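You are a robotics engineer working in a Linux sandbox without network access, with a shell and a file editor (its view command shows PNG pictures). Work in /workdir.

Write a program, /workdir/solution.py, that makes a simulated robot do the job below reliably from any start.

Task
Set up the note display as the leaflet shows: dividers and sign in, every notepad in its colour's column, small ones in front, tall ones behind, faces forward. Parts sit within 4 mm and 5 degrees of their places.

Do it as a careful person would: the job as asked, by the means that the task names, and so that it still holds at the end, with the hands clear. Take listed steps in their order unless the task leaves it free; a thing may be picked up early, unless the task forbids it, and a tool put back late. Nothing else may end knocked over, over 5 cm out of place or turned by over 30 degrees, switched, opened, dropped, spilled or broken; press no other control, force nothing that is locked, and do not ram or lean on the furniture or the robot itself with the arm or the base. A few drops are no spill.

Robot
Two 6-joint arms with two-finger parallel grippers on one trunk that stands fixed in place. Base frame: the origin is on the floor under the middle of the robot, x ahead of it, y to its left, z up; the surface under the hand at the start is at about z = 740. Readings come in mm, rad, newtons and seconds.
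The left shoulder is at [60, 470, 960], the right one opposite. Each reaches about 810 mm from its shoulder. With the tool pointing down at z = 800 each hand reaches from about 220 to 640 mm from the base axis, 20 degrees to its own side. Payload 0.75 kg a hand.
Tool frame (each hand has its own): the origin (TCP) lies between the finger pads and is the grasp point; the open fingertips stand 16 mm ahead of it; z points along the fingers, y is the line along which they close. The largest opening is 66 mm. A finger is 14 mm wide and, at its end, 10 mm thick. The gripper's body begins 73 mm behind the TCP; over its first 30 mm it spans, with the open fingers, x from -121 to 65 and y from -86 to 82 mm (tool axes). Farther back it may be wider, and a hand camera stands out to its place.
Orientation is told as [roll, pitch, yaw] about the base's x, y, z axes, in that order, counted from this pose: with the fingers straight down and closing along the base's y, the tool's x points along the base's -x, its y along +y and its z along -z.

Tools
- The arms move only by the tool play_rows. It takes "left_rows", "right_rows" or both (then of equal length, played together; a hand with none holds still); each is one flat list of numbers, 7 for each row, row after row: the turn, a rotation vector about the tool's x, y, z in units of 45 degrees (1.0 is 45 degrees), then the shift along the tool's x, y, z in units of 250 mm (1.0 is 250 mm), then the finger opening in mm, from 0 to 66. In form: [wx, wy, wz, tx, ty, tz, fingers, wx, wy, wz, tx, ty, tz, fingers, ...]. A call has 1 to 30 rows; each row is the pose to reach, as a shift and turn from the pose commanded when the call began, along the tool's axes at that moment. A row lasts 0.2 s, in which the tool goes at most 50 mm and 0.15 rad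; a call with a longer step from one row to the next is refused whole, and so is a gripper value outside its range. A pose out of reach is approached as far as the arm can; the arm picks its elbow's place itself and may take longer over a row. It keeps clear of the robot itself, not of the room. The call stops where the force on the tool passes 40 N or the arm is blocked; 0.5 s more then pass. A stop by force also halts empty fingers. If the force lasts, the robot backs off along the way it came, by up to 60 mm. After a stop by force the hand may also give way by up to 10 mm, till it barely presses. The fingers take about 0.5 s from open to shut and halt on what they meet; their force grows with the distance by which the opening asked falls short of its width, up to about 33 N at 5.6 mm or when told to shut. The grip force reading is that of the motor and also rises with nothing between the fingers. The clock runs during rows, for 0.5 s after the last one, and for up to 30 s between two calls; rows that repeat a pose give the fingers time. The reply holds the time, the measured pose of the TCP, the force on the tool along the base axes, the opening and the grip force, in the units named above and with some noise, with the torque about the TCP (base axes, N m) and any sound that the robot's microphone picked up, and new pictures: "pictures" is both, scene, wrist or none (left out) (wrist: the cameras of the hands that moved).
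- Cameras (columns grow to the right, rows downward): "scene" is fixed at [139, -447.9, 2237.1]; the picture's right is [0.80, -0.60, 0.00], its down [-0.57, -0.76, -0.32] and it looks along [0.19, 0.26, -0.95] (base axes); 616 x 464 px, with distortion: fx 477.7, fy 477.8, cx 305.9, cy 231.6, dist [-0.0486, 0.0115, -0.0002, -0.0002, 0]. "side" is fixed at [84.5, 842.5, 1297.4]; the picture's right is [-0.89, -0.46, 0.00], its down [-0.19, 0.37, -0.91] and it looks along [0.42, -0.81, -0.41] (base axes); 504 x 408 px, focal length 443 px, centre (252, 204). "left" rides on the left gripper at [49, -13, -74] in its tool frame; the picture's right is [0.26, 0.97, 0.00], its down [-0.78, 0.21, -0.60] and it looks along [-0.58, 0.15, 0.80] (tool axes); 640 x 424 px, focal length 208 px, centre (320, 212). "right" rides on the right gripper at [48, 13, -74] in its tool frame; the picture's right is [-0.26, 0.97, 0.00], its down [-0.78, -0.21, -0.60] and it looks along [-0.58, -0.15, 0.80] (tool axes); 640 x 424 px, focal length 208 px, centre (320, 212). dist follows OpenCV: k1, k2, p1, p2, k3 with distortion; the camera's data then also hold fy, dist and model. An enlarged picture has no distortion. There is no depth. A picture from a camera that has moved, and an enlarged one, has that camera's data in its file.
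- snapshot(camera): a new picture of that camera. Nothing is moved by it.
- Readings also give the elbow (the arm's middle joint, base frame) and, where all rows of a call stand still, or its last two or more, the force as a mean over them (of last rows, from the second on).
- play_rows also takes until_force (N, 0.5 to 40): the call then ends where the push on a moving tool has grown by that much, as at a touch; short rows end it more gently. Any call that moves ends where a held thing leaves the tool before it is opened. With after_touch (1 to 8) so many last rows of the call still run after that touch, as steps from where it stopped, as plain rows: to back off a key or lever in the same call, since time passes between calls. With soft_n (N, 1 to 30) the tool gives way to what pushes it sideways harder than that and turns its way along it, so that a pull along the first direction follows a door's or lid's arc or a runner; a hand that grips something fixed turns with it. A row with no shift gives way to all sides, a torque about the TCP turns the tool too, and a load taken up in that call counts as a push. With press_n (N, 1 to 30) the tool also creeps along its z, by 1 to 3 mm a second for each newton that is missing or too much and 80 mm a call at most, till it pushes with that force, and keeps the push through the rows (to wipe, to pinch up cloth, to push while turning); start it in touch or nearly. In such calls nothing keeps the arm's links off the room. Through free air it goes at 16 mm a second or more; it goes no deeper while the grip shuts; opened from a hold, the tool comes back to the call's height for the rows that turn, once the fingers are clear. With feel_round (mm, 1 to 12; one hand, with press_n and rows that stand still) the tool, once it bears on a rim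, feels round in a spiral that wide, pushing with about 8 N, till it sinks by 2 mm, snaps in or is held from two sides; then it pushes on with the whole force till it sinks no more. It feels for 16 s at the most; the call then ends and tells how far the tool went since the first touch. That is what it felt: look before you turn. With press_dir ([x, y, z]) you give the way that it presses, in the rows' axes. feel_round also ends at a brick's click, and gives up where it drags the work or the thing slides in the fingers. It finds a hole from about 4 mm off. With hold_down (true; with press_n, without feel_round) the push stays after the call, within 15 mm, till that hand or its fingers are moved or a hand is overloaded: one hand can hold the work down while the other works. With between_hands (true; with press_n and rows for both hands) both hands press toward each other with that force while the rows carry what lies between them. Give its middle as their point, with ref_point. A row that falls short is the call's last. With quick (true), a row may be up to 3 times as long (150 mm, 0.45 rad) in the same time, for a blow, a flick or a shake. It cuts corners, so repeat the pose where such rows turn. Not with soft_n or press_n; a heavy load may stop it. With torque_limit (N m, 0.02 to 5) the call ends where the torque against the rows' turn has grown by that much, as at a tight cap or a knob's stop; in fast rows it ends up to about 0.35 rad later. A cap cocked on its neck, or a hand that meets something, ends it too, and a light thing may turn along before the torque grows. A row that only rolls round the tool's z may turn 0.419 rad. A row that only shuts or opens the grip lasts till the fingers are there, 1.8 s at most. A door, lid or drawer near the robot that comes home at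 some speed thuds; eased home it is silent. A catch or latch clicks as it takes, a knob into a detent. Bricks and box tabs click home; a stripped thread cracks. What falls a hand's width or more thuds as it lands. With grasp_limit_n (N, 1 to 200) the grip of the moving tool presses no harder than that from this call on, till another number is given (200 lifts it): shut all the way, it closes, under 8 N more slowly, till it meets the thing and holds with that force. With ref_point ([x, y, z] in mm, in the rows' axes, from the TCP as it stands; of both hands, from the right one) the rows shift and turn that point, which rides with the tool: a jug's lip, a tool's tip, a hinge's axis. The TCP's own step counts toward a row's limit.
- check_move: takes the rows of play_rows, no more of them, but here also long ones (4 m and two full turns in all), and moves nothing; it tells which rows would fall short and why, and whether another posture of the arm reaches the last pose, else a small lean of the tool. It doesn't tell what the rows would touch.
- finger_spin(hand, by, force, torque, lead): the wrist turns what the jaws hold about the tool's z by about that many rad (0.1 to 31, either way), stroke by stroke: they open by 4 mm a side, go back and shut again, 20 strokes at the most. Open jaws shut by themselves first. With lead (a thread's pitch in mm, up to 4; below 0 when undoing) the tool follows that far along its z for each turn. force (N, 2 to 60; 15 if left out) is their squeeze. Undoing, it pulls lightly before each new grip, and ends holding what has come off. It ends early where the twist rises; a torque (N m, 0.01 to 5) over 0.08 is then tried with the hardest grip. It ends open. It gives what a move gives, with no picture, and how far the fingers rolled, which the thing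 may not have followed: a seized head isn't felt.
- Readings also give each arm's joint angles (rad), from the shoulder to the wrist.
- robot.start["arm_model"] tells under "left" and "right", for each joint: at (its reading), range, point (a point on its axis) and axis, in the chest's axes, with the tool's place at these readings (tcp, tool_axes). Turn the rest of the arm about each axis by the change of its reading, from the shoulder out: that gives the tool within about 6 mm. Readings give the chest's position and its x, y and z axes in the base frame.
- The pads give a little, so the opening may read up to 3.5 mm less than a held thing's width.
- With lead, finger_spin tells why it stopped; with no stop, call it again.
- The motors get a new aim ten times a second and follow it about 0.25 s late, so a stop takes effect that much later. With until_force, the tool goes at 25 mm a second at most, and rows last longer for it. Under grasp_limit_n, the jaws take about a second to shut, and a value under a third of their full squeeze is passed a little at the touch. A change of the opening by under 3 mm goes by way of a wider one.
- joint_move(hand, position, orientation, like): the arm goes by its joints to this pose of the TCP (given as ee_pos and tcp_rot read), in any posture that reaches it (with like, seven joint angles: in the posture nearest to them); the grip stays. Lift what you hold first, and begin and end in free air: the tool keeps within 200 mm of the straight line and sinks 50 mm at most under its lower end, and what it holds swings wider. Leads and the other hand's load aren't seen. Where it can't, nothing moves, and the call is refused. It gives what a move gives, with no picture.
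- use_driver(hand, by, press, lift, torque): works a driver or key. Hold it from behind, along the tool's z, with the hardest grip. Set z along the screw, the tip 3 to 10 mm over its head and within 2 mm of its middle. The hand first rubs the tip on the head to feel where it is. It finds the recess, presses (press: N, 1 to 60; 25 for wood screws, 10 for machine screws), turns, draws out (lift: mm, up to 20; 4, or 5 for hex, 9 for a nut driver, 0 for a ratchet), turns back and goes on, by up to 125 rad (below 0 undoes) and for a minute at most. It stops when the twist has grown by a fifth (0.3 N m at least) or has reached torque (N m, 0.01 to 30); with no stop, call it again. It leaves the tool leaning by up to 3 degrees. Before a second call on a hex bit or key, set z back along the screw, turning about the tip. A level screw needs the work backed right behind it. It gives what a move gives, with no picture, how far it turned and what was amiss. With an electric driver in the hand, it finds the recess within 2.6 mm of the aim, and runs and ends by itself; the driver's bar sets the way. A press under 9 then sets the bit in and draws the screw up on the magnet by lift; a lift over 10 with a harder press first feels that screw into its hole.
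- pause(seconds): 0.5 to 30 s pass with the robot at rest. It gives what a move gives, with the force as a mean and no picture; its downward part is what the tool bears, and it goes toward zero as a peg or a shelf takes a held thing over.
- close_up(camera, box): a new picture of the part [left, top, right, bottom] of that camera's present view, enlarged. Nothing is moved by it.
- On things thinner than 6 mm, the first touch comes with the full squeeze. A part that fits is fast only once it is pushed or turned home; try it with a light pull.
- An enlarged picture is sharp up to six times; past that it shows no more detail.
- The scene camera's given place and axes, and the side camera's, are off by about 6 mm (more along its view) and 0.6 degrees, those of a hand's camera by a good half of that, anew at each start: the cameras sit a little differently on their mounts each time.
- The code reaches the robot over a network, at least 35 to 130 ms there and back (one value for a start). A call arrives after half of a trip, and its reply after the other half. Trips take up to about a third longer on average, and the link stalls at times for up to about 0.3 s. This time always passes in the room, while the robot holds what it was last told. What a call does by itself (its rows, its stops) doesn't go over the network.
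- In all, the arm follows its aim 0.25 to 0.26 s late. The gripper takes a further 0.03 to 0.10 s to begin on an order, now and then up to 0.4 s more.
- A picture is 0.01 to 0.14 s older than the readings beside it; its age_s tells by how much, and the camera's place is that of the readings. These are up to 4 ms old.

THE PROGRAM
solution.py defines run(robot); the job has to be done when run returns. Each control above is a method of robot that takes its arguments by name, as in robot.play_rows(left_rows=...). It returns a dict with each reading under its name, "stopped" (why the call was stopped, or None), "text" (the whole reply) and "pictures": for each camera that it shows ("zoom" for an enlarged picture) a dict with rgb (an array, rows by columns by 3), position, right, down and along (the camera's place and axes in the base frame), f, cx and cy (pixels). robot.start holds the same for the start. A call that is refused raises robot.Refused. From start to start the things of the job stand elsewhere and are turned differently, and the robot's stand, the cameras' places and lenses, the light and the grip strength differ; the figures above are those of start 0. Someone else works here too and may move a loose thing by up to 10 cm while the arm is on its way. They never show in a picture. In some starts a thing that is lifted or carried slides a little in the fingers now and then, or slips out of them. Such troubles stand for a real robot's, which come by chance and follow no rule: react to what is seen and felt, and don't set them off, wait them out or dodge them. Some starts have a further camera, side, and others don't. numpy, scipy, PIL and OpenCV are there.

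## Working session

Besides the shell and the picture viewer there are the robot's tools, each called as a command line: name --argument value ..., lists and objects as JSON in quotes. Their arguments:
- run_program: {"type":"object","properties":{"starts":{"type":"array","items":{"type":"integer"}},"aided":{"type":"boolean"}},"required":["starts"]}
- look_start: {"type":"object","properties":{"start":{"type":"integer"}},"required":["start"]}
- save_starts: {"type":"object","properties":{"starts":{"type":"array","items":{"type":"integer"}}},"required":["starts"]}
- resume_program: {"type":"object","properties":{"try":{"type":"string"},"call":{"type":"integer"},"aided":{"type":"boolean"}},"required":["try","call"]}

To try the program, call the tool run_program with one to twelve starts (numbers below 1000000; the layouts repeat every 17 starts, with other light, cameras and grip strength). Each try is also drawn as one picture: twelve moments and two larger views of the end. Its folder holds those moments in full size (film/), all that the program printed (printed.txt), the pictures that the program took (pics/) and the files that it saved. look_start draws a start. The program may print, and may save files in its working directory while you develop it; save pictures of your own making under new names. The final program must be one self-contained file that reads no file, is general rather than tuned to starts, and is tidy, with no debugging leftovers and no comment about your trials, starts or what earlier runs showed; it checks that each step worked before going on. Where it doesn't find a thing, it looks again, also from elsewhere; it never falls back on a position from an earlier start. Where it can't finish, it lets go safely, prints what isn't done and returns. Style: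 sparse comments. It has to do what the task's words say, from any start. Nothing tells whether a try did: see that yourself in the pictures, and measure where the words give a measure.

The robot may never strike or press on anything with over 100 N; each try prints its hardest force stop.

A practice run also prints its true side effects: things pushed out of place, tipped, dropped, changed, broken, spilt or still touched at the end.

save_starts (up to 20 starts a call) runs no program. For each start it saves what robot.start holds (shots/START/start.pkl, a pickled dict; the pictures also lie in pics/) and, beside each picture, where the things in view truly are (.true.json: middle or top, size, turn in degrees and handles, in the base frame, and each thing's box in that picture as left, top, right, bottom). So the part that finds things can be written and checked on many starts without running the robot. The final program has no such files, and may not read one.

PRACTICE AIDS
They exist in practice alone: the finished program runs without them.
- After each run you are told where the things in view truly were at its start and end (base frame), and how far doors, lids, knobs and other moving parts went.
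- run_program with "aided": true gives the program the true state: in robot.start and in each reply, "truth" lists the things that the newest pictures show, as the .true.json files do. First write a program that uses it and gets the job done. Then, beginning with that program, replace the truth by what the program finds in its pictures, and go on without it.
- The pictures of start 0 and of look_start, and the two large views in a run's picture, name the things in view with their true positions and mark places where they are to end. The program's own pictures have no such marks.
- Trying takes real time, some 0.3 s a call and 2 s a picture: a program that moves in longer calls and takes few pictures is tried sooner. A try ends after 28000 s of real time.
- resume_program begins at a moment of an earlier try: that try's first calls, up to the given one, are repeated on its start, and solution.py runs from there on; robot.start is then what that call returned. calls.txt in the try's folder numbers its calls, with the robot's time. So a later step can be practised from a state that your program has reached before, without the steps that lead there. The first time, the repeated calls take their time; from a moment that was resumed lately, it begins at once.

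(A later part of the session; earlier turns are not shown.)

View /workdir/v/a.png

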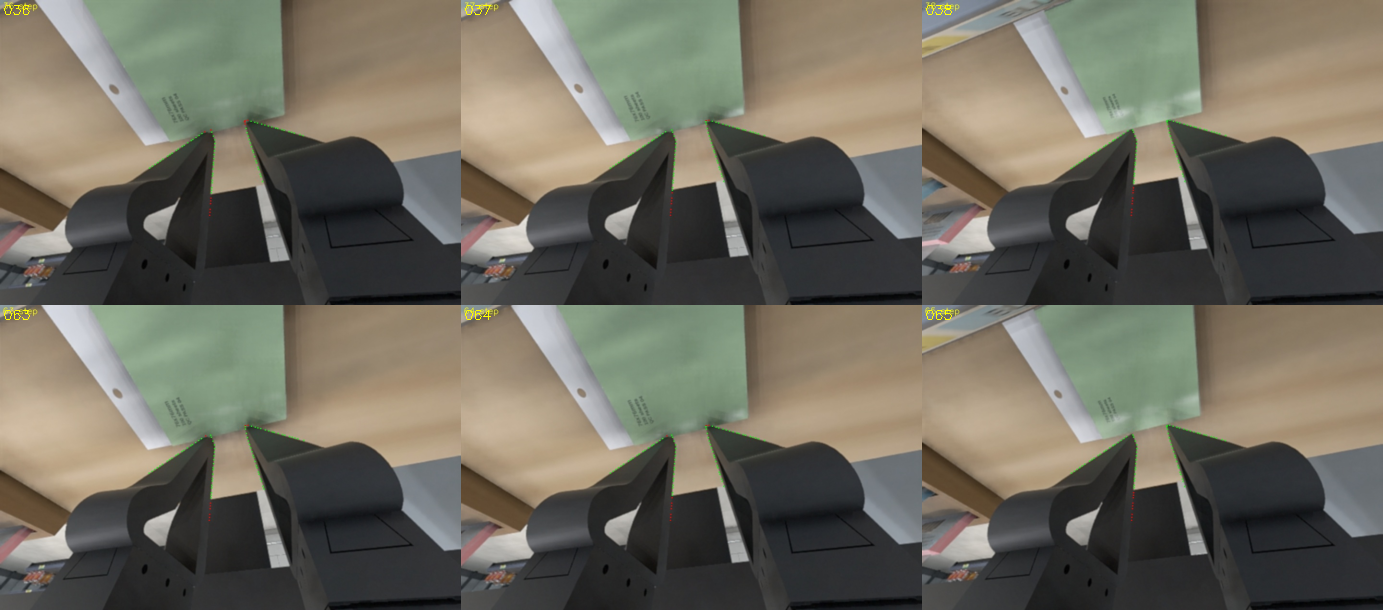

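```bash
cd /workdir && ls && wc -l src/*.py && cat build.sh
```

```text
D.pkl
G.pkl
G2.pkl
__pycache__
arr.py
ba2.py
build.sh
chk.py
dev.py
dr.py
dr2.py
ev.sh
mont.py
pics
plt.py
rec006.pkl
rp.py
runs
shots
sim.py
sim2.py
sim3.py
solution.py
src
src_v1
src_v2
src_v3
src_v4
start0
tf.sh
tr.sh
v
vw.py
   178 src/a_geom.py
    76 src/b_model.py
    29 src/b_model_param.py
   131 src/c_search.py
   355 src/c_vision.py
   100 src/d_kin.py
   284 src/e_arm.py
   279 src/f_world.py
   405 src/g_plan.py
   425 src/h_job.py
    37 src/t_base.py
    64 src/t_drop.py
    25 src/t_exp.py
    46 src/t_exp2.py
   205 src/t_scan.py
     6 src/t_short.py
    46 src/t_test1.py
    32 src/t_test2.py
    41 src/x_base.py
    65 src/y_dev.py
  2829 total
#!/bin/bash
# usage: build.sh file...   (dev build with traces)
cd /workdir; cat src/a_geom.py src/b_model.py src/c_vision.py src/c_search.py src/d_kin.py src/e_arm.py src/f_world.py "$@" src/y_dev.py > solution.py; python3 -m py_compile solution.py
```

```bash
cd /workdir && cat src/g_plan.py
```

```text
# ---------------------------------------------------------------- choosing the grasps

class Grasp:
    """The tool's pose in a part's frame, and the part's thickness there."""

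    def __init__(self, arm, T, thick, cost=0.):
        self.arm, self.T, self.thick, self.cost = arm, T, thick, cost
        self.opening, self.parting = min(66, thick + (14 if thick < 2 else 11)), thick + 8
        self.entry = self.exit = self.ending = None
        self.across, self.steps = abs(T[0, 1]) < .5, [T]

    def like(self, other):
        return self.arm is other.arm and norm(gap(self.T, other.T) * WEIGHTS) < 50


def pinch(arm, tip, tilt, roll, thick, cost, lean=0.):
    """A grasp across the part's thickness; above 0 its tilt points the fingers along the part's y."""
    T = shift(*tip) @ turn(y=lean) @ turn(x=tilt) @ turn(z=roll) @ pose(DOWN) @ shift(z=-16)
    return Grasp(arm, T, thick, cost)


def header_pinch(arm, part, y, tilt, roll, cost, depth=18):
    (x0, z0), (x1, top) = HEADERS[part.kind]
    slope = (x1 - x0) / (top - z0)
    z = max(BLOCKS[part.kind] + 6 + 4 * abs(np.sin(tilt * DEG)), top - 8 - depth * np.cos(tilt * DEG))
    return pinch(arm, (x0 + slope * (z - z0), y, z), tilt, roll, .5, cost, slope / DEG)


def usual_grasps(arm, part):
    """Grasps from above and from the arm's own side."""
    side, found = arm.side, []
    if part.kind == 'divider':
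        for tilt, (y, z) in itertools.product(range(15, 56, 5), ((8, 77), (-12, 63), (-30, 52))):
            found.append(pinch(arm, (0, y, z), tilt, 90, 4.8, (8 - y) / 80))
    elif part.kind == 'sign':
        for tilt, y in itertools.product(range(10, 61, 10), (0, 25, 50)):
            found.append(pinch(arm, (0, -side * y, 60), side * tilt, side * 90, 4., 0))
    else:
        for tilt, y in itertools.product(range(0, 61, 10), (-10, 0, 10, 20)):
            found += [header_pinch(arm, part, -side * y, side * tilt, side * roll, .5 * (roll < 0))
                      for roll in ((90, -90) if tilt <= 20 else (90,))]
        for tilt, y in itertools.product(range(20, 61, 10), (8, 16, 22)):
            found.append(pinch(arm, (0, -side * y, BLOCKS[part.kind] - 17), side * tilt, side * 90, 9.3, .1))
    for grasp in found:
        grasp.cost += .5 * (np.arccos(-grasp.T[2, 2]) / (60 * DEG)) ** 2 + .4 * (grasp.T[1, 3] / (.7 * part.shape.hi[1])) ** 2
    return found


def odd_grasps(arm, part):
    """Grasps from all round."""
    plate, found = part.shape.solids[0], []
    middle, rims = plate.points.mean(0), plate.planes[np.abs(plate.planes[:, 0]) < .5]
    for tilt in range(0, 360, 20):
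        across, way = turn(x=tilt)[:3, 1], -turn(x=tilt)[:3, 2]
        for offset in np.abs((plate.points - middle) @ across).max() * np.array([-.55, 0, .55]):
            start, slope = middle + offset * across, rims[:, :3] @ way
            tip = start + way * (22 - ((rims[:, :3] @ start + rims[:, 3])[slope < -1e-6] / slope[slope < -1e-6]).min())
            if (rims[:, :3] @ tip + rims[:, 3]).max() < -8:
                cost = .8 + (norm(tip - middle) / 60) ** 2
                found += [pinch(arm, tip, tilt, roll, 2 * plate.points[:, 0].max() + .1, cost) for roll in (90, -90)]
    if part.kind in ROWS:
        found += [header_pinch(arm, part, y, tilt, roll, 1.2 + (18 - depth) / 15, depth)
                  for (y, depth), tilt, roll in itertools.product(((-20, 18), (0, 18), (20, 18), (-12, 3), (12, 3)), range(-60, 61, 20), (90, -90))]
    return found


def from_above(part, tip, heading, lean=0.):
    """The tool's pose, in a lying part's frame, with the fingertips at this point and pointing down."""
    down = aimed(np.array([-np.sign(part.world()[2, 0]), 0, 0]), UP, (0, 0, 0))
    return shift(*tip) @ turn(x=heading) @ turn(z=lean) @ down @ shift(z=-TIP - abs(lean) / 8)


def flat_grasps(arm, part):
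    """For a part on its face or back: from above, across a place that is narrow enough."""
    spans = {'small': [((1.2, y, 26.3), 0, 51.7) for y in (-12, 12)],
             'divider': [((-2.4 * np.sign(part.world()[2, 0]), -53.8, 24.8), 18.3, 55.5)]}.get(part.kind, [])
    return [Grasp(arm, from_above(part, tip, heading, lean) @ turn(z=roll), width, 1 + abs(lean) / 9)
            for (tip, heading, width), lean, roll in itertools.product(spans, (0, -18, 18), (0, 180))]


def feet(part):
    """The edges that a lying part may be stood on: the part's pose over each, its height then, and a cost."""
    up, found = np.sign(part.world()[2, 0]), []
    ways = {'sign': [(UP, 0), (-UP, 0)], 'divider': []}.get(
        part.kind, [(np.array([0, k, 0.]), 4 * (up > 0 and part.kind == 'tall')) for k in (-1, 1)] + [(UP, 0)] * int(up > 0))
    for way, cost in ways:
        reach = (part.shape.probes - part.centre) @ way
        found.append((inv(aimed(way, np.cross(way, [-up, 0, 0]), part.centre + way * reach.min())), np.ptp(reach), cost))
    return found


def tight(room, wanted=9.):
    return np.inf if room < -2.5 else 6 * (max(0, wanted - room) / wanted) ** 2 + 8 * (room < 0)


class Planner:
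    def __init__(self, world):
        self.world = world

    def obstacles(self, part):
        return [node for node in self.world.things() if node is not part] + self.world.room

    def cost(self, grasp, part, W, lift, opening):
        """How awkward it is to hold the part so at this pose and straight above it."""
        arm, T = grasp.arm, W @ grasp.T
        stretch = max(arm.joints.stretch(raised(T, h)) for h in (0, lift))
        if stretch > 605:
            return np.inf
        hand, table = arm.ghost(T, opening), self.world.room[:1]
        if clearance(hand[1:], table, 0) < -1.5:
            return np.inf
        room = min(clearance(hand, [node for node in self.obstacles(part) if node not in table], 10),
                   clearance(hand[:1], table, 10) - 3, clearance(hand[:1], [Node(W, None, part.shape)], 10) + 6)
        return tight(room) + .5 * (max(0, stretch - 555) / 20) ** 2

    def strain(self, grasp, W, lift):
        """How near the arm comes to a straight elbow or wrist, at this pose of the part and straight above it."""
        postures = [grasp.arm.best_posture(raised(W @ grasp.T, h)) for h in (0, lift)]
        if any(q is None for q in postures) or postures[0][4] * postures[1][4] < 0 and abs(postures[0][3]) < 1.2:
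            return np.inf
        return max(8 * max(0, 1 - abs(q[4]) / .35) ** 2 + 12 * max(0, 1 - (q[2] - .2) / .8) ** 2 for q in postures)

    def picking(self, grasp, part):
        """The cost of taking the part so where it is. Sets the ways in and out."""
        W, arm = part.world(), grasp.arm
        cost = self.cost(grasp, part, W, 50, grasp.opening)
        if np.isfinite(cost):
            cost += self.strain(grasp, W, 50) + 3 * sum(grasp.like(other) for other in part.missed)
        grasp.entry, grasp.exit = UP, 45 * UP
        if part.parent is part.rack or not np.isfinite(cost):
            return cost
        if grasp.across:
            grasp.steps = [inv(W) @ raised(W @ grasp.T, h) for h in (3, -1)]
        T, obstacles = W @ grasp.T, self.obstacles(part)
        back = -T[:3, 2]
        ways = [way / norm(way) for way in (UP, back, UP + back, W[:3, 2], W[:3, 0] + UP, UP - W[:3, 0]) if way[2] > .1]
        rooms = [min(clearance(arm.ghost(shift(*way * d) @ T, grasp.opening), obstacles, 10) for d in (15, 32, 55))
                 if abs(way @ T[:3, 1]) < .1 and way @ back > .4 and arm.best_posture(shift(*way * 60) @ T) is not None else -9 for way in ways]
        grasp.entry, cost = ways[np.argmax(rooms)], cost + tight(max(rooms)) / 2
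        options = []
        for way in ways:
            rooms = []
            while len(rooms) < 11 and (len(rooms) < 4 or rooms[-1] < 9):
                M = shift(*way * 11 * (len(rooms) + 1))
                rooms.append(clearance(arm.ghost(M @ T, grasp.thick) + [Node(M @ W, None, part.shape)], obstacles, 10))
            far = arm.joints.stretch(M @ T) > 605
            options.append((max(0, -min(rooms)) + .3 * max(0, 5 - rooms[-1]) + 1 - way[2] + 5 * far, len(options), M[:3, 3]))
        grasp.exit = min(options)[2]
        return cost + min(options)[0]

    def walls(self):
        """Frames on the table at the sides of the display and the racks, with x away from them; their half lengths."""
        for node, yaw in itertools.product([self.world.display] + self.world.racks, range(0, 360, 90)):
            lo, hi = node.shape.lo, node.shape.hi
            depth, length = np.abs((hi - lo) @ turn(z=yaw)[:3, :3])[:2] / 2
            yield node, node.T @ shift(*(lo + hi)[:2] / 2) @ turn(z=yaw) @ shift(depth), length

    def steering(self, part, poses, opening, grasps, way):
        """The cheapest of these grasps for pushing the part, with the tool's poses that way(grasp) gives."""
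        best = np.inf, None
        for grasp in sorted(grasps, key=lambda g: g.cost):
            cost, tools = grasp.cost, way(grasp)
            for T in tools[::-3]:
                if cost < best[0]:
                    M = T @ inv(grasp.T)
                    cost = max(cost, grasp.cost + self.cost(grasp, part, M, 50, opening) + self.strain(grasp, M, 50))
            if cost < best[0]:
                grasp.opening, grasp.steps, best = opening, [inv(part.world()) @ T for T in tools], (cost, grasp)
        return best

    def sliding(self, part, goal, out):
        """The cost of sliding a lying part to this pose with the fingertips, and the grasp for it."""
        W, others = part.world(), [node for node in self.obstacles(part) if node is not self.world.room[0]]
        start, end = (apply(T, part.centre) for T in (W, goal))
        yaw = rotvec(goal @ inv(W))[2] / DEG
        for first, via in ((0, 0), (0, 25), (20, 25), (20, 50), (45, 50)):
            clear = self.away(part, others) * first
            stops = [(start, yaw), (start + clear, yaw), (end + out * via, 0), (end, 0)]
            way = [shift(*a + s * (b - a)) @ turn(z=-u - s * (v - u)) @ shift(*-end) @ goal
                   for (a, u), (b, v) in zip(stops, stops[1:]) if norm(a - b) + abs(u - v) for s in np.linspace(0, 1, 6)[1:]]
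            if all(clearance([Node(M, None, part.shape)], others, 0) > -2 and self.on_table(part, M) for M in way):
                break
        else:
            return np.inf, None
        top = part.centre + (np.sign(W[2, 0]) * part.half, 0, 0)
        presses = [Grasp(arm, from_above(part, top, heading), 0, 0) for arm in self.world.arms for heading in range(0, 360, 45)]
        cost, press = self.steering(part, way, 30., presses, lambda g: [raised(M @ g.T, h) for M, h in [(W, 4), (W, -4)] + [(M, -4) for M in way]])
        return cost + (first + via) / 40, press

    def away(self, part, others):
        """The level direction in which a lying part gains the most room."""
        ways = [turn(z=heading)[:3, 0] for heading in range(0, 360, 45)]
        return max(ways, key=lambda way: clearance([Node(shift(*way * 20) @ part.world(), None, part.shape)], others, 40))

    def on_table(self, part, W):
        return apply(W, part.centre)[0] > self.world.display.T[0, 3] - 205

    def pivoting(self, part, wall, foot, height, loose):
        """The cost of standing a part up that lies with this foot to a wall, by pushing on its far edge, and the grasp for it."""
        def tilted(angle):
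            return wall @ shift(2 * part.half * np.sin(angle * DEG)) @ turn(y=90 - angle) @ shift(-part.half)

        def way(grasp):
            R, low = (tilted(0) @ foot @ grasp.T)[:3, :3], part.half - min(3.3, part.half)
            corner = R @ (7 * np.sign(R[:, 0] @ -wall[:3, 0]), 0, TIP)
            path = [(0, apply(inv(tilted(0)) @ part.world(), part.shape.probes)[:, 2].max() - height + 7, 0), (0, -6, 0)]
            path += [(angle, -6 + 5 * loose * np.interp(angle, (0, 20, 45, 70), (0, 1, 1, 0)), loose * np.interp(angle, (0, 20, 50), (0, 8, 14)))
                     for angle in (5, 12, 20, 30, 40, 50, 60, 70, 80, 92)]
            return [pose(R, apply(tilted(angle), (low, 0, height + out)) - wall[:3, 0] * given - corner) for angle, out, given in path]

        lying = tilted(0) @ foot
        pushes = [Grasp(arm, inv(lying) @ wall @ shift(height + 14, 0, 3) @ turn(y=lean) @ turn(z=roll) @ pose(DOWN) @ shift(z=-TIP), 0, lean / 20)
                  for arm in self.world.arms for lean in (0, 12)[:1 + int(part.half > 4)] for roll in (0, 180)]
        return self.steering(part, None, 24., pushes, way) + (tilted(90) @ foot,)

    def standing(self, part):
        """How to stand a lying part up against the display or a rack: grasps to slide it there and to pivot it."""
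        W, options, best = part.world(), [], (np.inf, None, None, None, None)
        others = [node for node in self.obstacles(part) if node is not self.world.room[0]]
        for (node, frame, length), (foot, height, cost) in itertools.product(self.walls(), feet(part)):
            here = apply(inv(frame) @ W, part.centre)[1]
            for y in [y for y in here + 25. * np.arange(-8, 9) if abs(y) < length - 22] or [0]:
                wall = frame @ shift(y=y)
                goal = wall @ shift(4, 0, part.half) @ turn(y=90) @ foot
                yaw, by = norm(rotvec(goal @ inv(W))) / DEG, apply(inv(wall) @ W, part.centre) - apply(inv(wall) @ goal, part.centre)
                there = yaw < 12 and abs(by[1]) < 10 and -8 < by[0] < 30
                cost_here = cost + (node is not self.world.display) + (0 if there else 1.5 + yaw / 50 + norm(by) / 40)
                options.append((cost_here, len(options), node, wall, foot, height, goal, there))
        for cost, i, node, wall, foot, height, goal, there in sorted(options)[:150]:
            if cost + 1 > best[0]:
                break
            if not self.on_table(part, goal) or clearance([Node(goal, None, part.shape)], others, 3) < 2:
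                continue
            part.T = W if there else goal
            extra, push, part.T = self.pivoting(part, wall, foot, height, node is not self.world.display)
            upright, cost = part.T, cost + extra
            if cost < best[0]:
                takes = [g for arm in self.world.arms for g in odd_grasps(arm, part) if (upright @ g.T)[2, 2] < -.6]
                cost += min(g.cost + self.picking(g, part) for g in takes[::3]) / 2
            part.T = W
            extra, press = (0, None) if there or cost >= best[0] else self.sliding(part, goal, wall[:3, 0])
            best = min(best, (cost + extra, press, goal, push, upright), key=lambda b: b[0])
        trace('STANDING', part, best[0], *([deg(inv(W) @ best[2]), best[1] and best[1].arm.hand, best[3].arm.hand, best[4][:3, 3]] if best[3] else []))  # dev
        return best[1:]

    def putting(self, grasp, part):
        """The least cost of letting go at the part's place. Sets the part's pose for it, in the place's frame."""
        options, lift = [], MOUTHS[part.kind][0] + 10
        most = {'tall': 2, 'square': 3.5, 'small': 4.5}.get(part.kind, 0)
        for height, lean, cost in ((1.5, 0, 0), (4, 0, .4), (2.5, .55, .6), (7, 0, 1.2), (4, 1, 1.6), (7, .55, 1.8), (7, 1, 2.4)):
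            if not options or min(options)[0] > cost:
                E = shift(z=height) @ turn(y=-lean * most)
                options.append((cost + self.cost(grasp, part, part.goal.world() @ E, lift, grasp.parting), len(options), E))
        cost, i, grasp.ending = min(options)
        return cost + self.strain(grasp, part.goal.world() @ grasp.ending, lift) if np.isfinite(cost) else cost

    def meeting(self, part, give, take):
        """The cost of passing the part on between these grasps, and its pose for that."""
        a, b = give.arm.ghost(give.T, give.opening + 6), take.arm.ghost(take.T, take.opening + 6)
        cost = tight(clearance(a, b, 24) - 6, 18.)
        if not np.isfinite(cost):
            return cost, None
        left, right = (g.T[:3, 2] for g in sorted((give, take), key=lambda g: g.arm.side))
        level, options = inv(aimed(-left - right, right - left, (0, 0, 0))), []
        if norm(rotvec(level)) < 21 * DEG:
            level = np.eye(4)
        for x, y, z, roll, pitch in itertools.product((-135, -100), (-60, -20, 20), (245, 285), (0, -20, 20), (0, -30, 30)):
            W = (shift(self.world.display.T[0, 3] + x, y, TABLE + z) @ turn(x=roll) @ turn(y=pitch) @ level
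                 @ shift(*-(give.T + take.T)[:3, 3] / 2))
            stretch = max(g.arm.joints.stretch(W @ g.T) for g in (give, take))
            extra = (max(0, stretch - 520) / 30) ** 2 + .3 * (z > 245) + .1 * (x < -100) + .7 * bool(roll) + .7 * bool(pitch)
            options.append((extra, len(options), W))
        best = np.inf, None
        for extra, i, W in sorted(options)[:40:1 if level[2, 2] > .999 else 2]:
            if cost + extra >= best[0]:
                break
            extra += sum(max(self.strain(g, W @ g.T @ shift(z=z) @ inv(g.T), 0) for z in (0, -55)) for g in (give, take))
            bodies = [Node(W, None, part.shape)] + [n for g in (give, take) for n in g.arm.ghost(W @ g.T, g.opening)]
            if cost + extra < best[0] and clearance(bodies, self.obstacles(part)) > 20:
                best = cost + extra, W
        return best

    def chain(self, part, grasps, held):
        """The cheapest run of grasps from picking to putting. The costs are only worked out where they may matter."""
        own = np.array([g.cost for g in grasps])
        first, last, known = np.where(np.arange(len(own)) > 0, np.inf, 0) if held else own.copy(), 0 * own, {}
        ways, tips, sides = (np.array(v) for v in zip(*((g.T[:3, 2], apply(g.T, (0, 0, 8)), g.arm.side) for g in grasps)))
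        angle = np.arccos(np.clip(ways @ ways.T, -1, 1)) / DEG
        links = np.where((sides[:, None] != sides) & (np.abs(angle - 105) < 56) & (norm(tips[:, None] - tips, axis=2) > 20),
                         3 + own + (np.maximum(0, np.abs(angle - 100) - 25) / 25) ** 2, np.inf)
        last[[g.across or apply(g.T, (0, 0, -60))[2] < .75 * part.shape.hi[2] for g in grasps]] = np.inf
        last[(np.abs(tips + 8 * ways) > part.shape.hi - 4)[:, 1:].any(1)] = np.inf
        links[:, [g.across for g in grasps]] = np.inf
        for _ in range(3000):
            to_go = [last]
            for _ in range(3):
                to_go.append((links + to_go[-1]).min(1))
            passes, i = divmod((first + to_go).argmin(), len(own))
            total, run = first[i] + to_go[passes][i], [i]
            if total > 40:
                break
            for k in reversed(range(passes)):
                run.append((links[run[-1]] + to_go[k]).argmin())
            if not held and ('pick', i) not in known:
                first[i] += known.setdefault(('pick', i), self.picking(grasps[i], part))
            elif ('put', run[-1]) not in known:
                last[run[-1]] += known.setdefault(('put', run[-1]), self.putting(grasps[run[-1]], part))
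            else:
                new = next(((a, b) for a, b in zip(run, run[1:]) if ('pass', a, b) not in known), None)
                if new is None:
                    return total, [grasps[k] for k in run], [known['pass', a, b][1] for a, b in zip(run, run[1:])]
                links[new] += known.setdefault(('pass', *new), self.meeting(part, *(grasps[k] for k in new)))[0]
        return np.inf, None, None

    def plan(self, part):
        """The grasps to take the part through, from the present one if it is held, and its poses for passing it on."""
        held = [Grasp(arm, inv(part.T), arm.opening + .3) for arm in self.world.arms if arm.held is part]
        grasps, best = held + [g for arm in self.world.arms for g in usual_grasps(arm, part)], (np.inf,)
        if part.parent is not None:
            best = self.chain(part, grasps, held)
        if best[0] > 13:
            kinds = [odd_grasps] + [flat_grasps] * part.lying()
            grasps += [g for kind in kinds for arm in self.world.arms for g in kind(arm, part)]
            best = min(best, self.chain(part, grasps, held), key=lambda b: b[0])
        if not np.isfinite(best[0]):
            return None, None
        trace('PLAN', part, best[0], *[describe(g) for g in best[1]], deg(best[1][-1].ending)[[1, 5]], *[W[:3, 3] for W in best[2]])  # dev
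        return best[1:]

    def post(self, arm, target, normal, busy):
        """A pose from which this hand's camera sees a face at the target well, clear of the busy bodies."""
        options, obstacles = [], self.obstacles(None) + busy
        for heading, dip, distance in itertools.product(range(5, 66, 15), range(25, 56, 10), (240, 290, 340, 400)):
            frame = turn(z=heading * arm.side) @ turn(y=dip)
            T = shift(*target) @ frame @ shift(-distance) @ turn(y=14 - 90) @ pose(DOWN) @ shift(-48, 0, 74)
            cost = 4 * (1 - abs(frame[:3, 0] @ normal)) ** 2 + distance / 300 + (max(0, arm.joints.stretch(T) - 540) / 30) ** 2
            options.append((cost + norm(gap(arm.tool.T, T) * WEIGHTS) / 2000, len(options), T))
        best = np.inf, None
        for cost, i, T in sorted(options):
            if cost >= best[0]:
                break
            q = arm.best_posture(T)
            if q is not None:
                cost += tight(clearance(arm.ghost_at(q), obstacles, 60) - 20, 40.) + 3 * max(0, 1 - q[4] / .35)
                best = min(best, (cost, T), key=lambda o: o[0])
        trace('  post', arm.hand, best[0], target, best[1][:3, 3] if best[1] is not None else None)  # dev
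        if best[1] is None:
            raise Trouble('no place found to watch from')
        return best[1]

    def route(self, arm, T):
        """Postures that take the hand, with what it holds, through free air to this pose."""
        goal = arm.best_posture(T)
        if goal is None:
            goal = arm.joints.limited(arm.posture(T))
            if norm(gap(arm.true_pose(goal), T) * WEIGHTS) > 15:
                raise Trouble('the place is out of reach')
        obstacles = self.obstacles(arm.held) + self.world.other(arm).bodies
        ends = [(q, clearance(arm.ghost_at(q), obstacles)) for q in (arm.q, goal)]

        def spare(q):
            wanted = min(22, *(room - 2 + 50 * np.abs(q - end).max() for end, room in ends))
            return clearance(arm.ghost_at(q), obstacles) - wanted

        def weakest(stops, bound):
            """The least room to spare on the way through these postures, with the leg and the posture that have it."""
            worst = np.inf, 0, stops[0]
            for leg, (a, b) in enumerate(zip(stops, stops[1:])):
                steps = np.linspace(a, b, int(np.abs(b - a).max() / .035) + 3)
                for q in steps[np.argsort(np.arange(len(steps)) % 4, kind='stable')]:
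                    worst = min(worst, (spare(q), leg, q), key=lambda w: w[0])
                    if worst[0] <= bound:
                        return worst
            return worst

        def lifted(q, height):
            T = raised(arm.true_pose(q), height)
            out = apply(T, arm.joints.wrist) - arm.joints.shoulder
            return arm.joints.limited(arm.posture(shift(*(-out[:2] * max(0, norm(out) - 585) / norm(out[:2]) * 1.1)) @ T, q))

        def choose(options, best):
            for stops in options:
                if best[0] < 0:
                    best = max(best, (*weakest(stops, best[0]), stops), key=lambda b: b[0])
            return best

        best = choose(([arm.q] + [lifted(q, h) for q, h in ((arm.q, up), (goal, down)) if h] + [goal]
                       for up, down in ((0, 0), (0, 40), (40, 40), (90, 40), (40, 90), (100, 100), (150, 100), (100, 150))), (-np.inf,))
        first = best[0]  # dev
        for repair in range(8):
            least, leg, q, stops = best
            if least >= 0:
                break
            ways = [UP, UP + [-1, 0, 0], [-1, 0, 0], UP + [0, 1, 0], UP + [0, -1, 0], [0, 1, 0], [0, -1, 0], UP + [1, 0, 0]]
            vias = (arm.joints.displaced(q, np.multiply(way, far)) for far in (15, 35, 70, 120, 180) for way in ways)
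            legs = choose(([stops[leg], via, stops[leg + 1]] for via in vias if spare(via) >= 0), (least + .5, 0, q, None))[3]
            if legs is None:
                break
            best = choose([stops[:leg] + legs + stops[leg + 2:]], (-np.inf,))
        trace('  route', arm.hand, first, repair, best[0], len(best[3]), np.array([e[1] for e in ends]))  # dev
        if best[0] < -4 and clearance(arm.ghost_at(best[2]), obstacles) < 8:
            raise Trouble('no free way found')
        return arm.swing(*best[3][1:])
```

```bash
cd /workdir && cat src/h_job.py
```

```text
# ---------------------------------------------------------------- the job

TRIES = 8


def around(part, low=None, high=None, margin=14):
    lo, hi = part.shape.lo, part.shape.hi
    zs = lo[2] - margin if low is None else low, hi[2] + margin / 2 if high is None else high
    return lambda: apply(part.world(), corners((-margin, margin), (lo[1] - margin, hi[1] + margin), zs))


def rims(part, grasp):
    """For each rim that the part meets on its way down: its height, the part's offset there, the y of the point that
    meets it, and that point's tolerances in mm and degrees. The sign goes in with one corner first."""
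    first, last = MOUTHS[part.kind]
    if part.kind in ROWS:
        return [(first, shift(-3.5), 0, (2, 1, 3), .8), (last, shift(.3), 0, (.7, 1.2, 2.5), .7)]
    if part.kind == 'divider':
        return [(rim, shift(y=x), y, within, (.7, .7, .3)) for rim, x, y, within in (
            (first, -3, 50, (1.5, .3, 2.5)), (58.8, -3, 10, (1.5, .5, 3)), (38.9, -3, -30, (1.5, .5, 3)), (last, 0, -60, (.6, .5, 3)))]
    k = np.sign(grasp.T[1, 3] - .1 * grasp.arm.side)
    y = k * part.shape.hi[1]
    near, far = (shift(y=corner + by * k) @ turn(x=-3 * k) @ shift(y=-corner) for corner, by in ((y, -1.5), (-y, .4)))
    return [(first, near, y, (.35, 1.2, 2.5), (.7, .9, .5)), (first, far, -y, (.5, .7, 2.5), (.7, .9, .5))]


class Job:
    def __init__(self, robot):
        self.world = World(robot)
        self.planner = Planner(self.world)

    def travel(self, arm, T):
        arm.retreat = None
        if not arm.travel(self.planner.route(arm, T)) and (arm.stopped or not arm.travel(self.planner.route(arm, T))):
            raise Trouble('the arm was stopped on its way')
        trace('  arrived', arm.hand, deg(inv(T) @ arm.tool.T), arm.q)  # dev

    def rest(self, arm):
        T = shift(270, -270 * arm.side, 1060) @ turn(x=25 * arm.side) @ turn(z=70 * arm.side) @ pose(DOWN)
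        if norm(gap(arm.tool.T, T)[3:]) > 30:
            self.travel(arm, T)

    def park(self):
        for arm in self.world.arms:
            arm.grip = 66.
            self.travel(arm, self.world.park_pose(arm))

    def make_way(self, arm, *poses):
        """Sends the other hand away if it is near these poses."""
        other = self.world.other(arm)
        if other.held is None and min(norm(gap(other.tool.T, T)[3:]) for T in poses) < 380:
            self.rest(other)

    def watch(self, arm, target, normal, busy):
        arm.grip = 66.
        self.travel(arm, self.planner.post(arm, target, normal, busy))
        if not any(self.world.look([arm]).good for _ in range(2)):
            raise Trouble('the display is not in sight')

    def look_at_held(self, arms, low=None, high=None, moved=False):
        """Finds how the part lies in the first hand. That hand sees it edge on, so only a second one tells it all."""
        part = arms[0].held
        before, close = part.T, around(part, low, high)
        grip, axis = apply(inv(before), (0, 0, 6)), before[1, :3]
        if len(arms) == 1:
            if self.world.look(arms, part, spread((.3, .7, .7), (.4, .3, 1), grip), close).share([part]) < .6:
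                part.T = before
            return
        usual = spread((2, 1.2, 1), (.5, 2, 2), grip) if moved else spread((1, .7, .7), (.4, 1, 1), grip)
        swung = [before @ shift(*grip) @ turn(*axis * angle) @ shift(*-grip) for angle in range(-96, 97, 12)]
        for doubt, region, starts, enough in ((usual, close, [before], .66), (spread((5, 1.5, 1.5), (.7, 7, 8), grip), close, [before], .66),
                                              (spread((5, 2, 2), (1, 7, 8), grip), around(part, margin=45), swung, .5)):
            part.T = before
            fit = self.world.look(arms, part, doubt, region, starts)
            if fit.good and fit.share([part], arms[1].camera) > enough:
                return
        part.T = before
        raise Lost(f'the {part} is not seen in the hand')

    def check_grasp(self, grasp, part):
        change = untwist(part.T @ grasp.T)
        trace('INHAND', grasp.arm.force, deg(inv(grasp.T) @ inv(part.T)))  # dev
        if norm(change[:3]) > 5 * DEG or norm(change[3:]) > 6:
            raise Trouble(f'the {part} has slid in the fingers')

    def close_in(self, arms, part, grasp, back, doubt):
        """Brings the fingers from a little way off to the grasp's first pose on the part, and then through the others."""
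        arm = arms[0]

        def goal(distance=0):
            return shift(*back * distance) @ part.world() @ grasp.steps[0]

        arm.grip = grasp.opening
        self.travel(arm, goal(55))
        arm.retreat = arm.tool.T
        for _ in range(3):
            before = inv(arm.tool.T) @ goal()
            fit = self.world.look(arms, part, doubt, around(part))
            if not fit.good or fit.share([part], arm.camera) < .42:
                raise Trouble(f'the {part} is not where it was')
            change = gap(before, inv(arm.tool.T) @ goal())
            arm.line(goal(36))
            if norm(change[3:]) < 3 and norm(change[:3]) < 2 * DEG:
                break
        across = np.abs(goal()[:3, 1]) ** 2
        arm.settle(goal(36), (0, 0, 16), 3 - 1.5 * across, 1.5, 2)
        arm.line(goal(2), step=12)
        arm.settle(goal(), (0, 0, 10), 1.4 - .6 * across, .8, 4)
        for T in grasp.steps[1:] if len(grasp.steps) > 2 and 'log' in TRUTH else []:  # dev
            arm.line(part.world() @ T, step=4, touching=True); trace('  step', deg(inv(part.world() @ T) @ arm.tool.T), overlay('step', arm.view(), arm.fingers, arm.fingers), true_of(part))  # dev
            if T is grasp.steps[-1]: return  # dev
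        if grasp.steps[1:] and not arm.line(*part.world() @ grasp.steps[1:], step=4, touching=True):
            raise Trouble(f'the hand was stopped at the {part}')

    def seize(self, part, grasp, T):
        """Shuts the fingers, which are meant to have this pose on the part as it stands."""
        arm = grasp.arm
        if not arm.shut_on(grasp.thick):
            trace('MISSED', part, arm.opening, arm.force, deg(inv(part.world() @ T) @ arm.tool.T))  # dev
            raise Trouble(f'the fingers did not shut on the {part} as they should')
        trace('CLOSED', part, arm.opening, arm.force, deg(inv(part.world() @ T) @ arm.tool.T))  # dev
        off = untwist(inv(part.world() @ T) @ arm.tool.T) * [0, 1, 0, 1, 0, 1]
        part.parent, part.T, arm.held = arm.tool, inv(grasp.T @ twist(off)), part

    def pick(self, part, grasp):
        """Takes the part and draws it straight out of its slot, or away from what it leans on."""
        arm, racked = grasp.arm, part.parent is part.rack
        self.make_way(arm, part.world() @ grasp.T, arm.tool.T)
        doubt = spread((.3, 1.5, .7), (1, .7, .3)) if racked else spread(1, 1, part.shape.hi[2] / 2 * UP)
        part.missed.append(grasp)
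        self.close_in([arm], part, grasp, grasp.entry, doubt)
        self.seize(part, grasp, grasp.steps[-1])
        part.missed.pop()
        arm.retreat = shift(*grasp.exit) @ arm.tool.T
        within = (.7, 1.2, 5) if part.kind in ROWS else (1.2, .7, 5)
        for height in (11, 24, 45) if racked else ():
            def goal():
                return raised(part.rack.T @ part.home, height) @ inv(part.T)

            arm.line(goal(), step=4)
            if height == 11:
                self.look_at_held([arm])
            if height < 45:
                arm.settle(goal(), part.T[:3, 3], within, 1., 3, touching=height < 20)
        if not racked:
            arm.line(arm.retreat, step=5, touching=True)
        self.look_at_held([arm])

    def shove(self, part, grasp, end):
        """Pushes a lying part through the grasp's poses, and sees whether it has come to this one."""
        arm, W = grasp.arm, part.world()
        self.make_way(arm, W, arm.tool.T)
        self.close_in([arm], part, grasp, UP, spread(1, 1, part.middle))
        arm.retreat = raised(arm.tool.T, 60)
        arm.withdraw(5)
        arm.squeeze(66)
        part.T = end
        fit = self.world.look([arm], part, spread((6, 3, 3), 6, part.centre), around(part, margin=30), [blend(end, W, s / 6) for s in range(4)])
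        trace('SHOVED', fit.share([part]), deg(inv(end) @ part.T), true_of(part))  # dev
        if fit.share([part]) < .55:
            raise Trouble(f'the {part} did not go where it was pushed')

    def stand_up(self, part):
        """Slides a lying part to the side of the display or a rack, and pivots it upright there."""
        for _ in range(4):
            press, lying, push, upright = self.planner.standing(part)
            if push is None:
                part.tries = TRIES
                raise Trouble(f'the {part} lies where the fingers cannot take it')
            self.shove(part, *((press, lying) if press else (push, upright)))
            if not part.lying():
                return
        raise Trouble(f'the {part} could not be stood up')

    def pass_on(self, part, give, take, spot):
        giver, taker = give.arm, take.arm
        self.make_way(giver, spot @ give.T)
        self.travel(giver, spot @ inv(part.T))
        self.watch(taker, apply(spot, (0, 0, part.shape.hi[2] / 2)), spot[:3, 0], giver.ghost_at(giver.q))
        self.look_at_held([giver, taker], moved=True)
        self.check_grasp(give, part)
        take.steps = [take.T]
        self.close_in([taker, giver], part, take, -(part.world() @ take.T)[:3, 2],
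                      spread((.3, .7, .7), (.5, .4, .7), give.T[:3, 3]))
        self.seize(part, take, take.T)
        giver.held, giver.retreat, taker.retreat = None, giver.tool.T @ shift(z=-75), None
        giver.squeeze(give.opening + 6)
        giver.withdraw(15)

    def put(self, part, grasp):
        """Lowers the part past one rim after the other, looking before each, and lets it go."""
        arm, E, (first, last) = grasp.arm, grasp.ending, MOUTHS[part.kind]
        arms, G = [arm, self.world.other(arm)], part.goal.world()
        stages = rims(part, grasp)

        def goal(height, offset=np.eye(4)):
            return G @ shift(z=height - E[2, 3]) @ offset @ E @ inv(part.T)

        def height(y=0):
            return apply(inv(G) @ part.world(), (0, y, 0))[2]

        def descend(to, offset, y, within, degrees):
            arm.nudge(goal(to, offset), apply(part.T, (0, y, 0)), within, degrees, touching=True)
            trace('  DOWN', to, height(y), deg(inv(G) @ part.world()))  # dev
            return height(y) < to + 3.5

        self.make_way(arm, goal(0), arm.tool.T)
        self.travel(arm, shift(-2) @ goal(first + 24, stages[0][1]))
        arm.retreat = arm.tool.T
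        self.watch(arms[1], raised(G, first)[:3, 3], G[:3, 0], arm.ghost_at(arm.q) + arm.ghost_at(arm.posture(goal(0))))
        self.look_at_held(arms, -40, moved=True)
        self.check_grasp(grasp, part)
        for k, (rim, offset, y, within, degrees) in enumerate(stages):
            for attempt in range(6):
                if height(y) > rim + 9:
                    arm.line(shift(-2.8 * (part.kind in ROWS and k > 0)) @ goal(rim + 5, offset), step=8, touching=k > 0)
                arm.settle(goal(rim + 4, offset), apply(part.T, (0, y, 0)), within, degrees, 2, touching=k > 0)
                self.look_at_held(arms, -25, 45)
                arm.settle(goal(rim + 4, offset), apply(part.T, (0, y, 0)), within, degrees, 4, touching=k > 0)
                if descend(rim - 7, offset, y, within, degrees):
                    break
                self.look_at_held(arms, -25, 45, moved=True)
                trace('BLOCKED', part.kind, k, rim, height(y), deg(inv(G) @ part.world()))  # dev
                if height(y) > rim - 3:
                    descend(rim - 7, offset, y, within, degrees)
                    if height(y) < rim - 3:
                        self.look_at_held(arms, -25, 45, moved=True)
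                        trace('SLID IN', height(y))  # dev
                if height(y) < rim - 3:
                    break
                arm.line(goal(rim + 5, offset), step=8, touching=True)
            else:
                raise Trouble(f'the {part} does not go in')
        for attempt in range(3):
            descend(E[2, 3], np.eye(4), 0, (1, 1, 2), .7)
            self.look_at_held(arms, 0, moved=attempt > 0)
            if height() < min(E[2, 3] + 5, last - 3):
                break
        else:
            raise Trouble(f'the {part} does not go in')
        trace('RELEASE', deg(inv(G) @ part.world()))  # dev
        arm.held, arm.retreat = None, raised(arm.tool.T, 45)
        part.parent, part.T = part.goal, np.eye(4)
        arm.squeeze(grasp.parting)
        arm.withdraw(12)
        fit = self.world.look(arms, part, spread((1, 3, 1), (1.5, 1.5, 3)), around(part, 0))
        trace('PLACED', part, fit.share([part]), deg(part.T))  # dev
        if fit.share([part]) < .55 or not part.seated():
            raise Trouble(f'the {part} does not stand right')

    def carry(self, part):
        grasps, spots = self.planner.plan(part)
        if grasps is None and part.lying():
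            self.stand_up(part)
            grasps, spots = self.planner.plan(part)
        if grasps and grasps[0].arm.held is None:
            self.pick(part, grasps[0])
            if len(grasps[0].steps) > 1:
                if not self.show(grasps[0].arm):
                    raise Trouble(f'the {part} slipped out of the fingers')
                grasps, spots = self.planner.plan(part)
        if grasps is None:
            raise Trouble(f'no grasp found for the {part}')
        for give, take, spot in zip(grasps, grasps[1:], spots):
            self.pass_on(part, give, take, spot)
        self.put(part, grasps[-1])

    def show(self, arm):
        """Holds a part up for the other hand to see, and tells whether it is still there."""
        part, other = arm.held, self.world.other(arm)
        tilt = (55, 25, 40)[part.tries % 3] * arm.side
        T = shift(self.world.display.T[0, 3] - 110, -30 * arm.side, 1060) @ turn(x=tilt) @ turn(z=90 * arm.side) @ pose(DOWN)
        self.make_way(arm, T, arm.tool.T)
        self.travel(arm, T)
        self.watch(other, apply(part.world(), part.middle), part.world()[:3, 0], arm.ghost_at(arm.q))
        try:
            self.look_at_held([arm, other], moved=True)
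        except Lost:
            if arm.opening > 2 or arm.force > 1.15 * arm.empty_force:
                raise
            arm.held = None
        return arm.held is part

    def survey_place(self, point, stuffs):
        """Clues from up to four sides of a place, by the hands' cameras."""
        world, clues = self.world, []
        for arm in sorted(world.arms, key=lambda a: -norm(a.joints.shoulder - point)):
            self.make_way(arm, shift(*point), arm.tool.T)
            for normal in ((1, 0, -.6), (0, arm.side, -.6)):
                try:
                    self.watch(arm, point, normal / norm(normal), world.other(arm).bodies)
                except Trouble:
                    continue
                clues += [Clues(view, world.bodies() + world.room, stuffs)
                          for view in world.still_view(arm, point + corners((-90, 90), (-90, 90), (-30, 90)))]
        return clues

    def seek(self, part, last):
        """Finds a part that isn't where it should be: in the patches of its colours on the table, or in one of its slots."""
        world, outline = self.world, Outline(part)
        part.missing |= any(part.parent is arm.tool for arm in world.arms)
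        self.park()
        if part.parent is part.rack:
            world.follow_rack(part.rack)
        part.missing, part.parent, part.T = True, None, last
        overview = [Clues(view, world.bodies() + world.room, outline.stuffs, before)
                    for view, before in zip(world.table_views(), world.first_clues)]
        places = [spot for clue in overview for spot in clue.spots()] + [
            (2000 if norm(gap(T, last)[3:]) < 120 else 300, apply(T, part.middle)) for T in part.slots()] + [(400, np.r_[last[:2, 3], TABLE])]
        tried, best = [], (.85, None, [])
        trace('SEEK', part, last[:3, 3], [(round(a), p.round().tolist()) for a, p in sorted(places, key=lambda place: -place[0])[:6]])  # dev
        for area, point in sorted(places, key=lambda place: -place[0]):
            if len(tried) < 5 and best[0] < 1.1 and all(norm(point - other) > 60 for other in tried):
                tried.append(point)
                clues = self.survey_place(point, outline.stuffs)
                world.review([clue.view for clue in clues], [p for p in world.parts if not p.missing and p.near(shift(*point), 360, 200)])
                clues += [clue for clue in overview if clue.view.inside(clue.view.pixel(point), 30)]
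                if clues:
                    best = max(best, (world.locate(outline, clues, point, last), part.T), key=lambda b: b[0])
        if best[1] is None:
            raise Trouble(f'the {part} was not found')
        part.missing, part.T = False, best[1]
        part.lodge()
        trace('FOUND', part, best[0], 'rack' if part.parent is part.rack else 'goal' if part.parent is part.goal else 'astray', deg(part.world()), truth_error(part))  # dev

    def recover(self, part):
        """Frees the hands, and finds out where the part is."""
        for arm in sorted(self.world.arms, key=lambda a: a.held is part):
            arm.withdraw()
        last = part.world()
        if not any(arm.held is part and self.show(arm) for arm in self.world.arms):
            self.seek(part, last)
        part.doubtful = False

    def lay_down(self, arm):
        """Sets what the hand holds on a free patch of the table."""
        part, options = arm.held, []
        for x, y, tilt in itertools.product((-165, -130), range(-160, 161, 40), (0, 25, 50, -25)):
            T = shift(*self.world.display.T[:2, 3] + (x, y), 0) @ turn(x=tilt * arm.side) @ turn(z=90 * arm.side) @ pose(DOWN)
            T = raised(T, TABLE + 2 - apply(T @ part.T, part.shape.probes)[:, 2].min())
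            room = min(clearance(arm.ghost(T, 20), self.planner.obstacles(part)),
                       clearance([Node(T @ part.T, None, part.shape)], self.world.things()[:1] + self.world.racks))
            options.append((room - 100 * (arm.best_posture(T) is None), len(options), T))
        T = max(options)[2]
        self.make_way(arm, T, arm.tool.T)
        self.travel(arm, raised(T, 50))
        arm.line(T, step=8, touching=True)
        part.attach(None)
        arm.held, arm.retreat = None, raised(T, 60)
        arm.withdraw()

    def do(self, part):
        """Works on one part till it is seated or has had all its tries."""
        while part.tries < TRIES and not part.seated():
            part.tries += 1
            try:
                if part.doubtful:
                    self.recover(part)
                if not part.seated():
                    self.carry(part)
            except Trouble as trouble:
                part.doubtful, part.trouble = True, trouble
                trace('TROUBLE', trouble, [(a.force, a.opening) for a in self.world.arms], part.world()[:3, 3], 'call', TRUTH['n'])  # dev
        self.free_hands()
        trace('clock', self.world.robot.pause(seconds=.5)['clock'], 'cpu', time.process_time(), 'call', TRUTH['n'])  # dev

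    def free_hands(self):
        for arm in sorted(self.world.arms, key=lambda a: a.held is not None):
            arm.least_force = -np.inf
            arm.withdraw()
            if arm.held:
                self.lay_down(arm)

    def view_display(self, arm, point):
        D = self.world.display.T
        self.make_way(arm, D)
        self.watch(arm, apply(D, point), D[:3, 0], self.world.other(arm).bodies)

    def check(self):
        """Looks the display over with both hands."""
        world, views = self.world, []
        for arm in world.arms:
            self.view_display(arm, (0, -70 * arm.side, 190))
            views += world.still_view(arm, apply(world.display.T, corners((-60, 80), (20 * arm.side, -180 * arm.side), (30, 240))))
        trace('CHECK', [overlay('check', v, world.things(), world.things()) for v in views])  # dev
        world.review(views, [part for part in world.parts if part.seated()])

    def run(self):
        world, readings = self.world, []
        world.survey()
        for arm in world.arms:
            world.calibrate(arm)
        for arm in world.arms:
            self.view_display(arm, (-76, -40 * arm.side, 17))
            readings.append(world.read_labels(arm))
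            self.rest(arm)
        order = world.assign(max(readings, key=lambda r: r[1])[0])

        def due():
            return next((part for part in order if part.tries < TRIES and not part.seated()), None)

        try:
            while due():
                self.do(due())
                if not due():
                    self.check()
        finally:
            for arm in world.arms:
                self.rest(arm)


def run(robot):
    robot = Spy(robot)  # dev
    job = Job(robot)
    try:
        job.run()
    except (Trouble, robot.Refused) as trouble:
        print('Stopped:', trouble)
        trace('STOPPED', trouble)  # dev
    for part in job.world.parts:
        if not part.seated():
            print(f'Not done: the {part} ({part.trouble})')
    dump()  # dev
```

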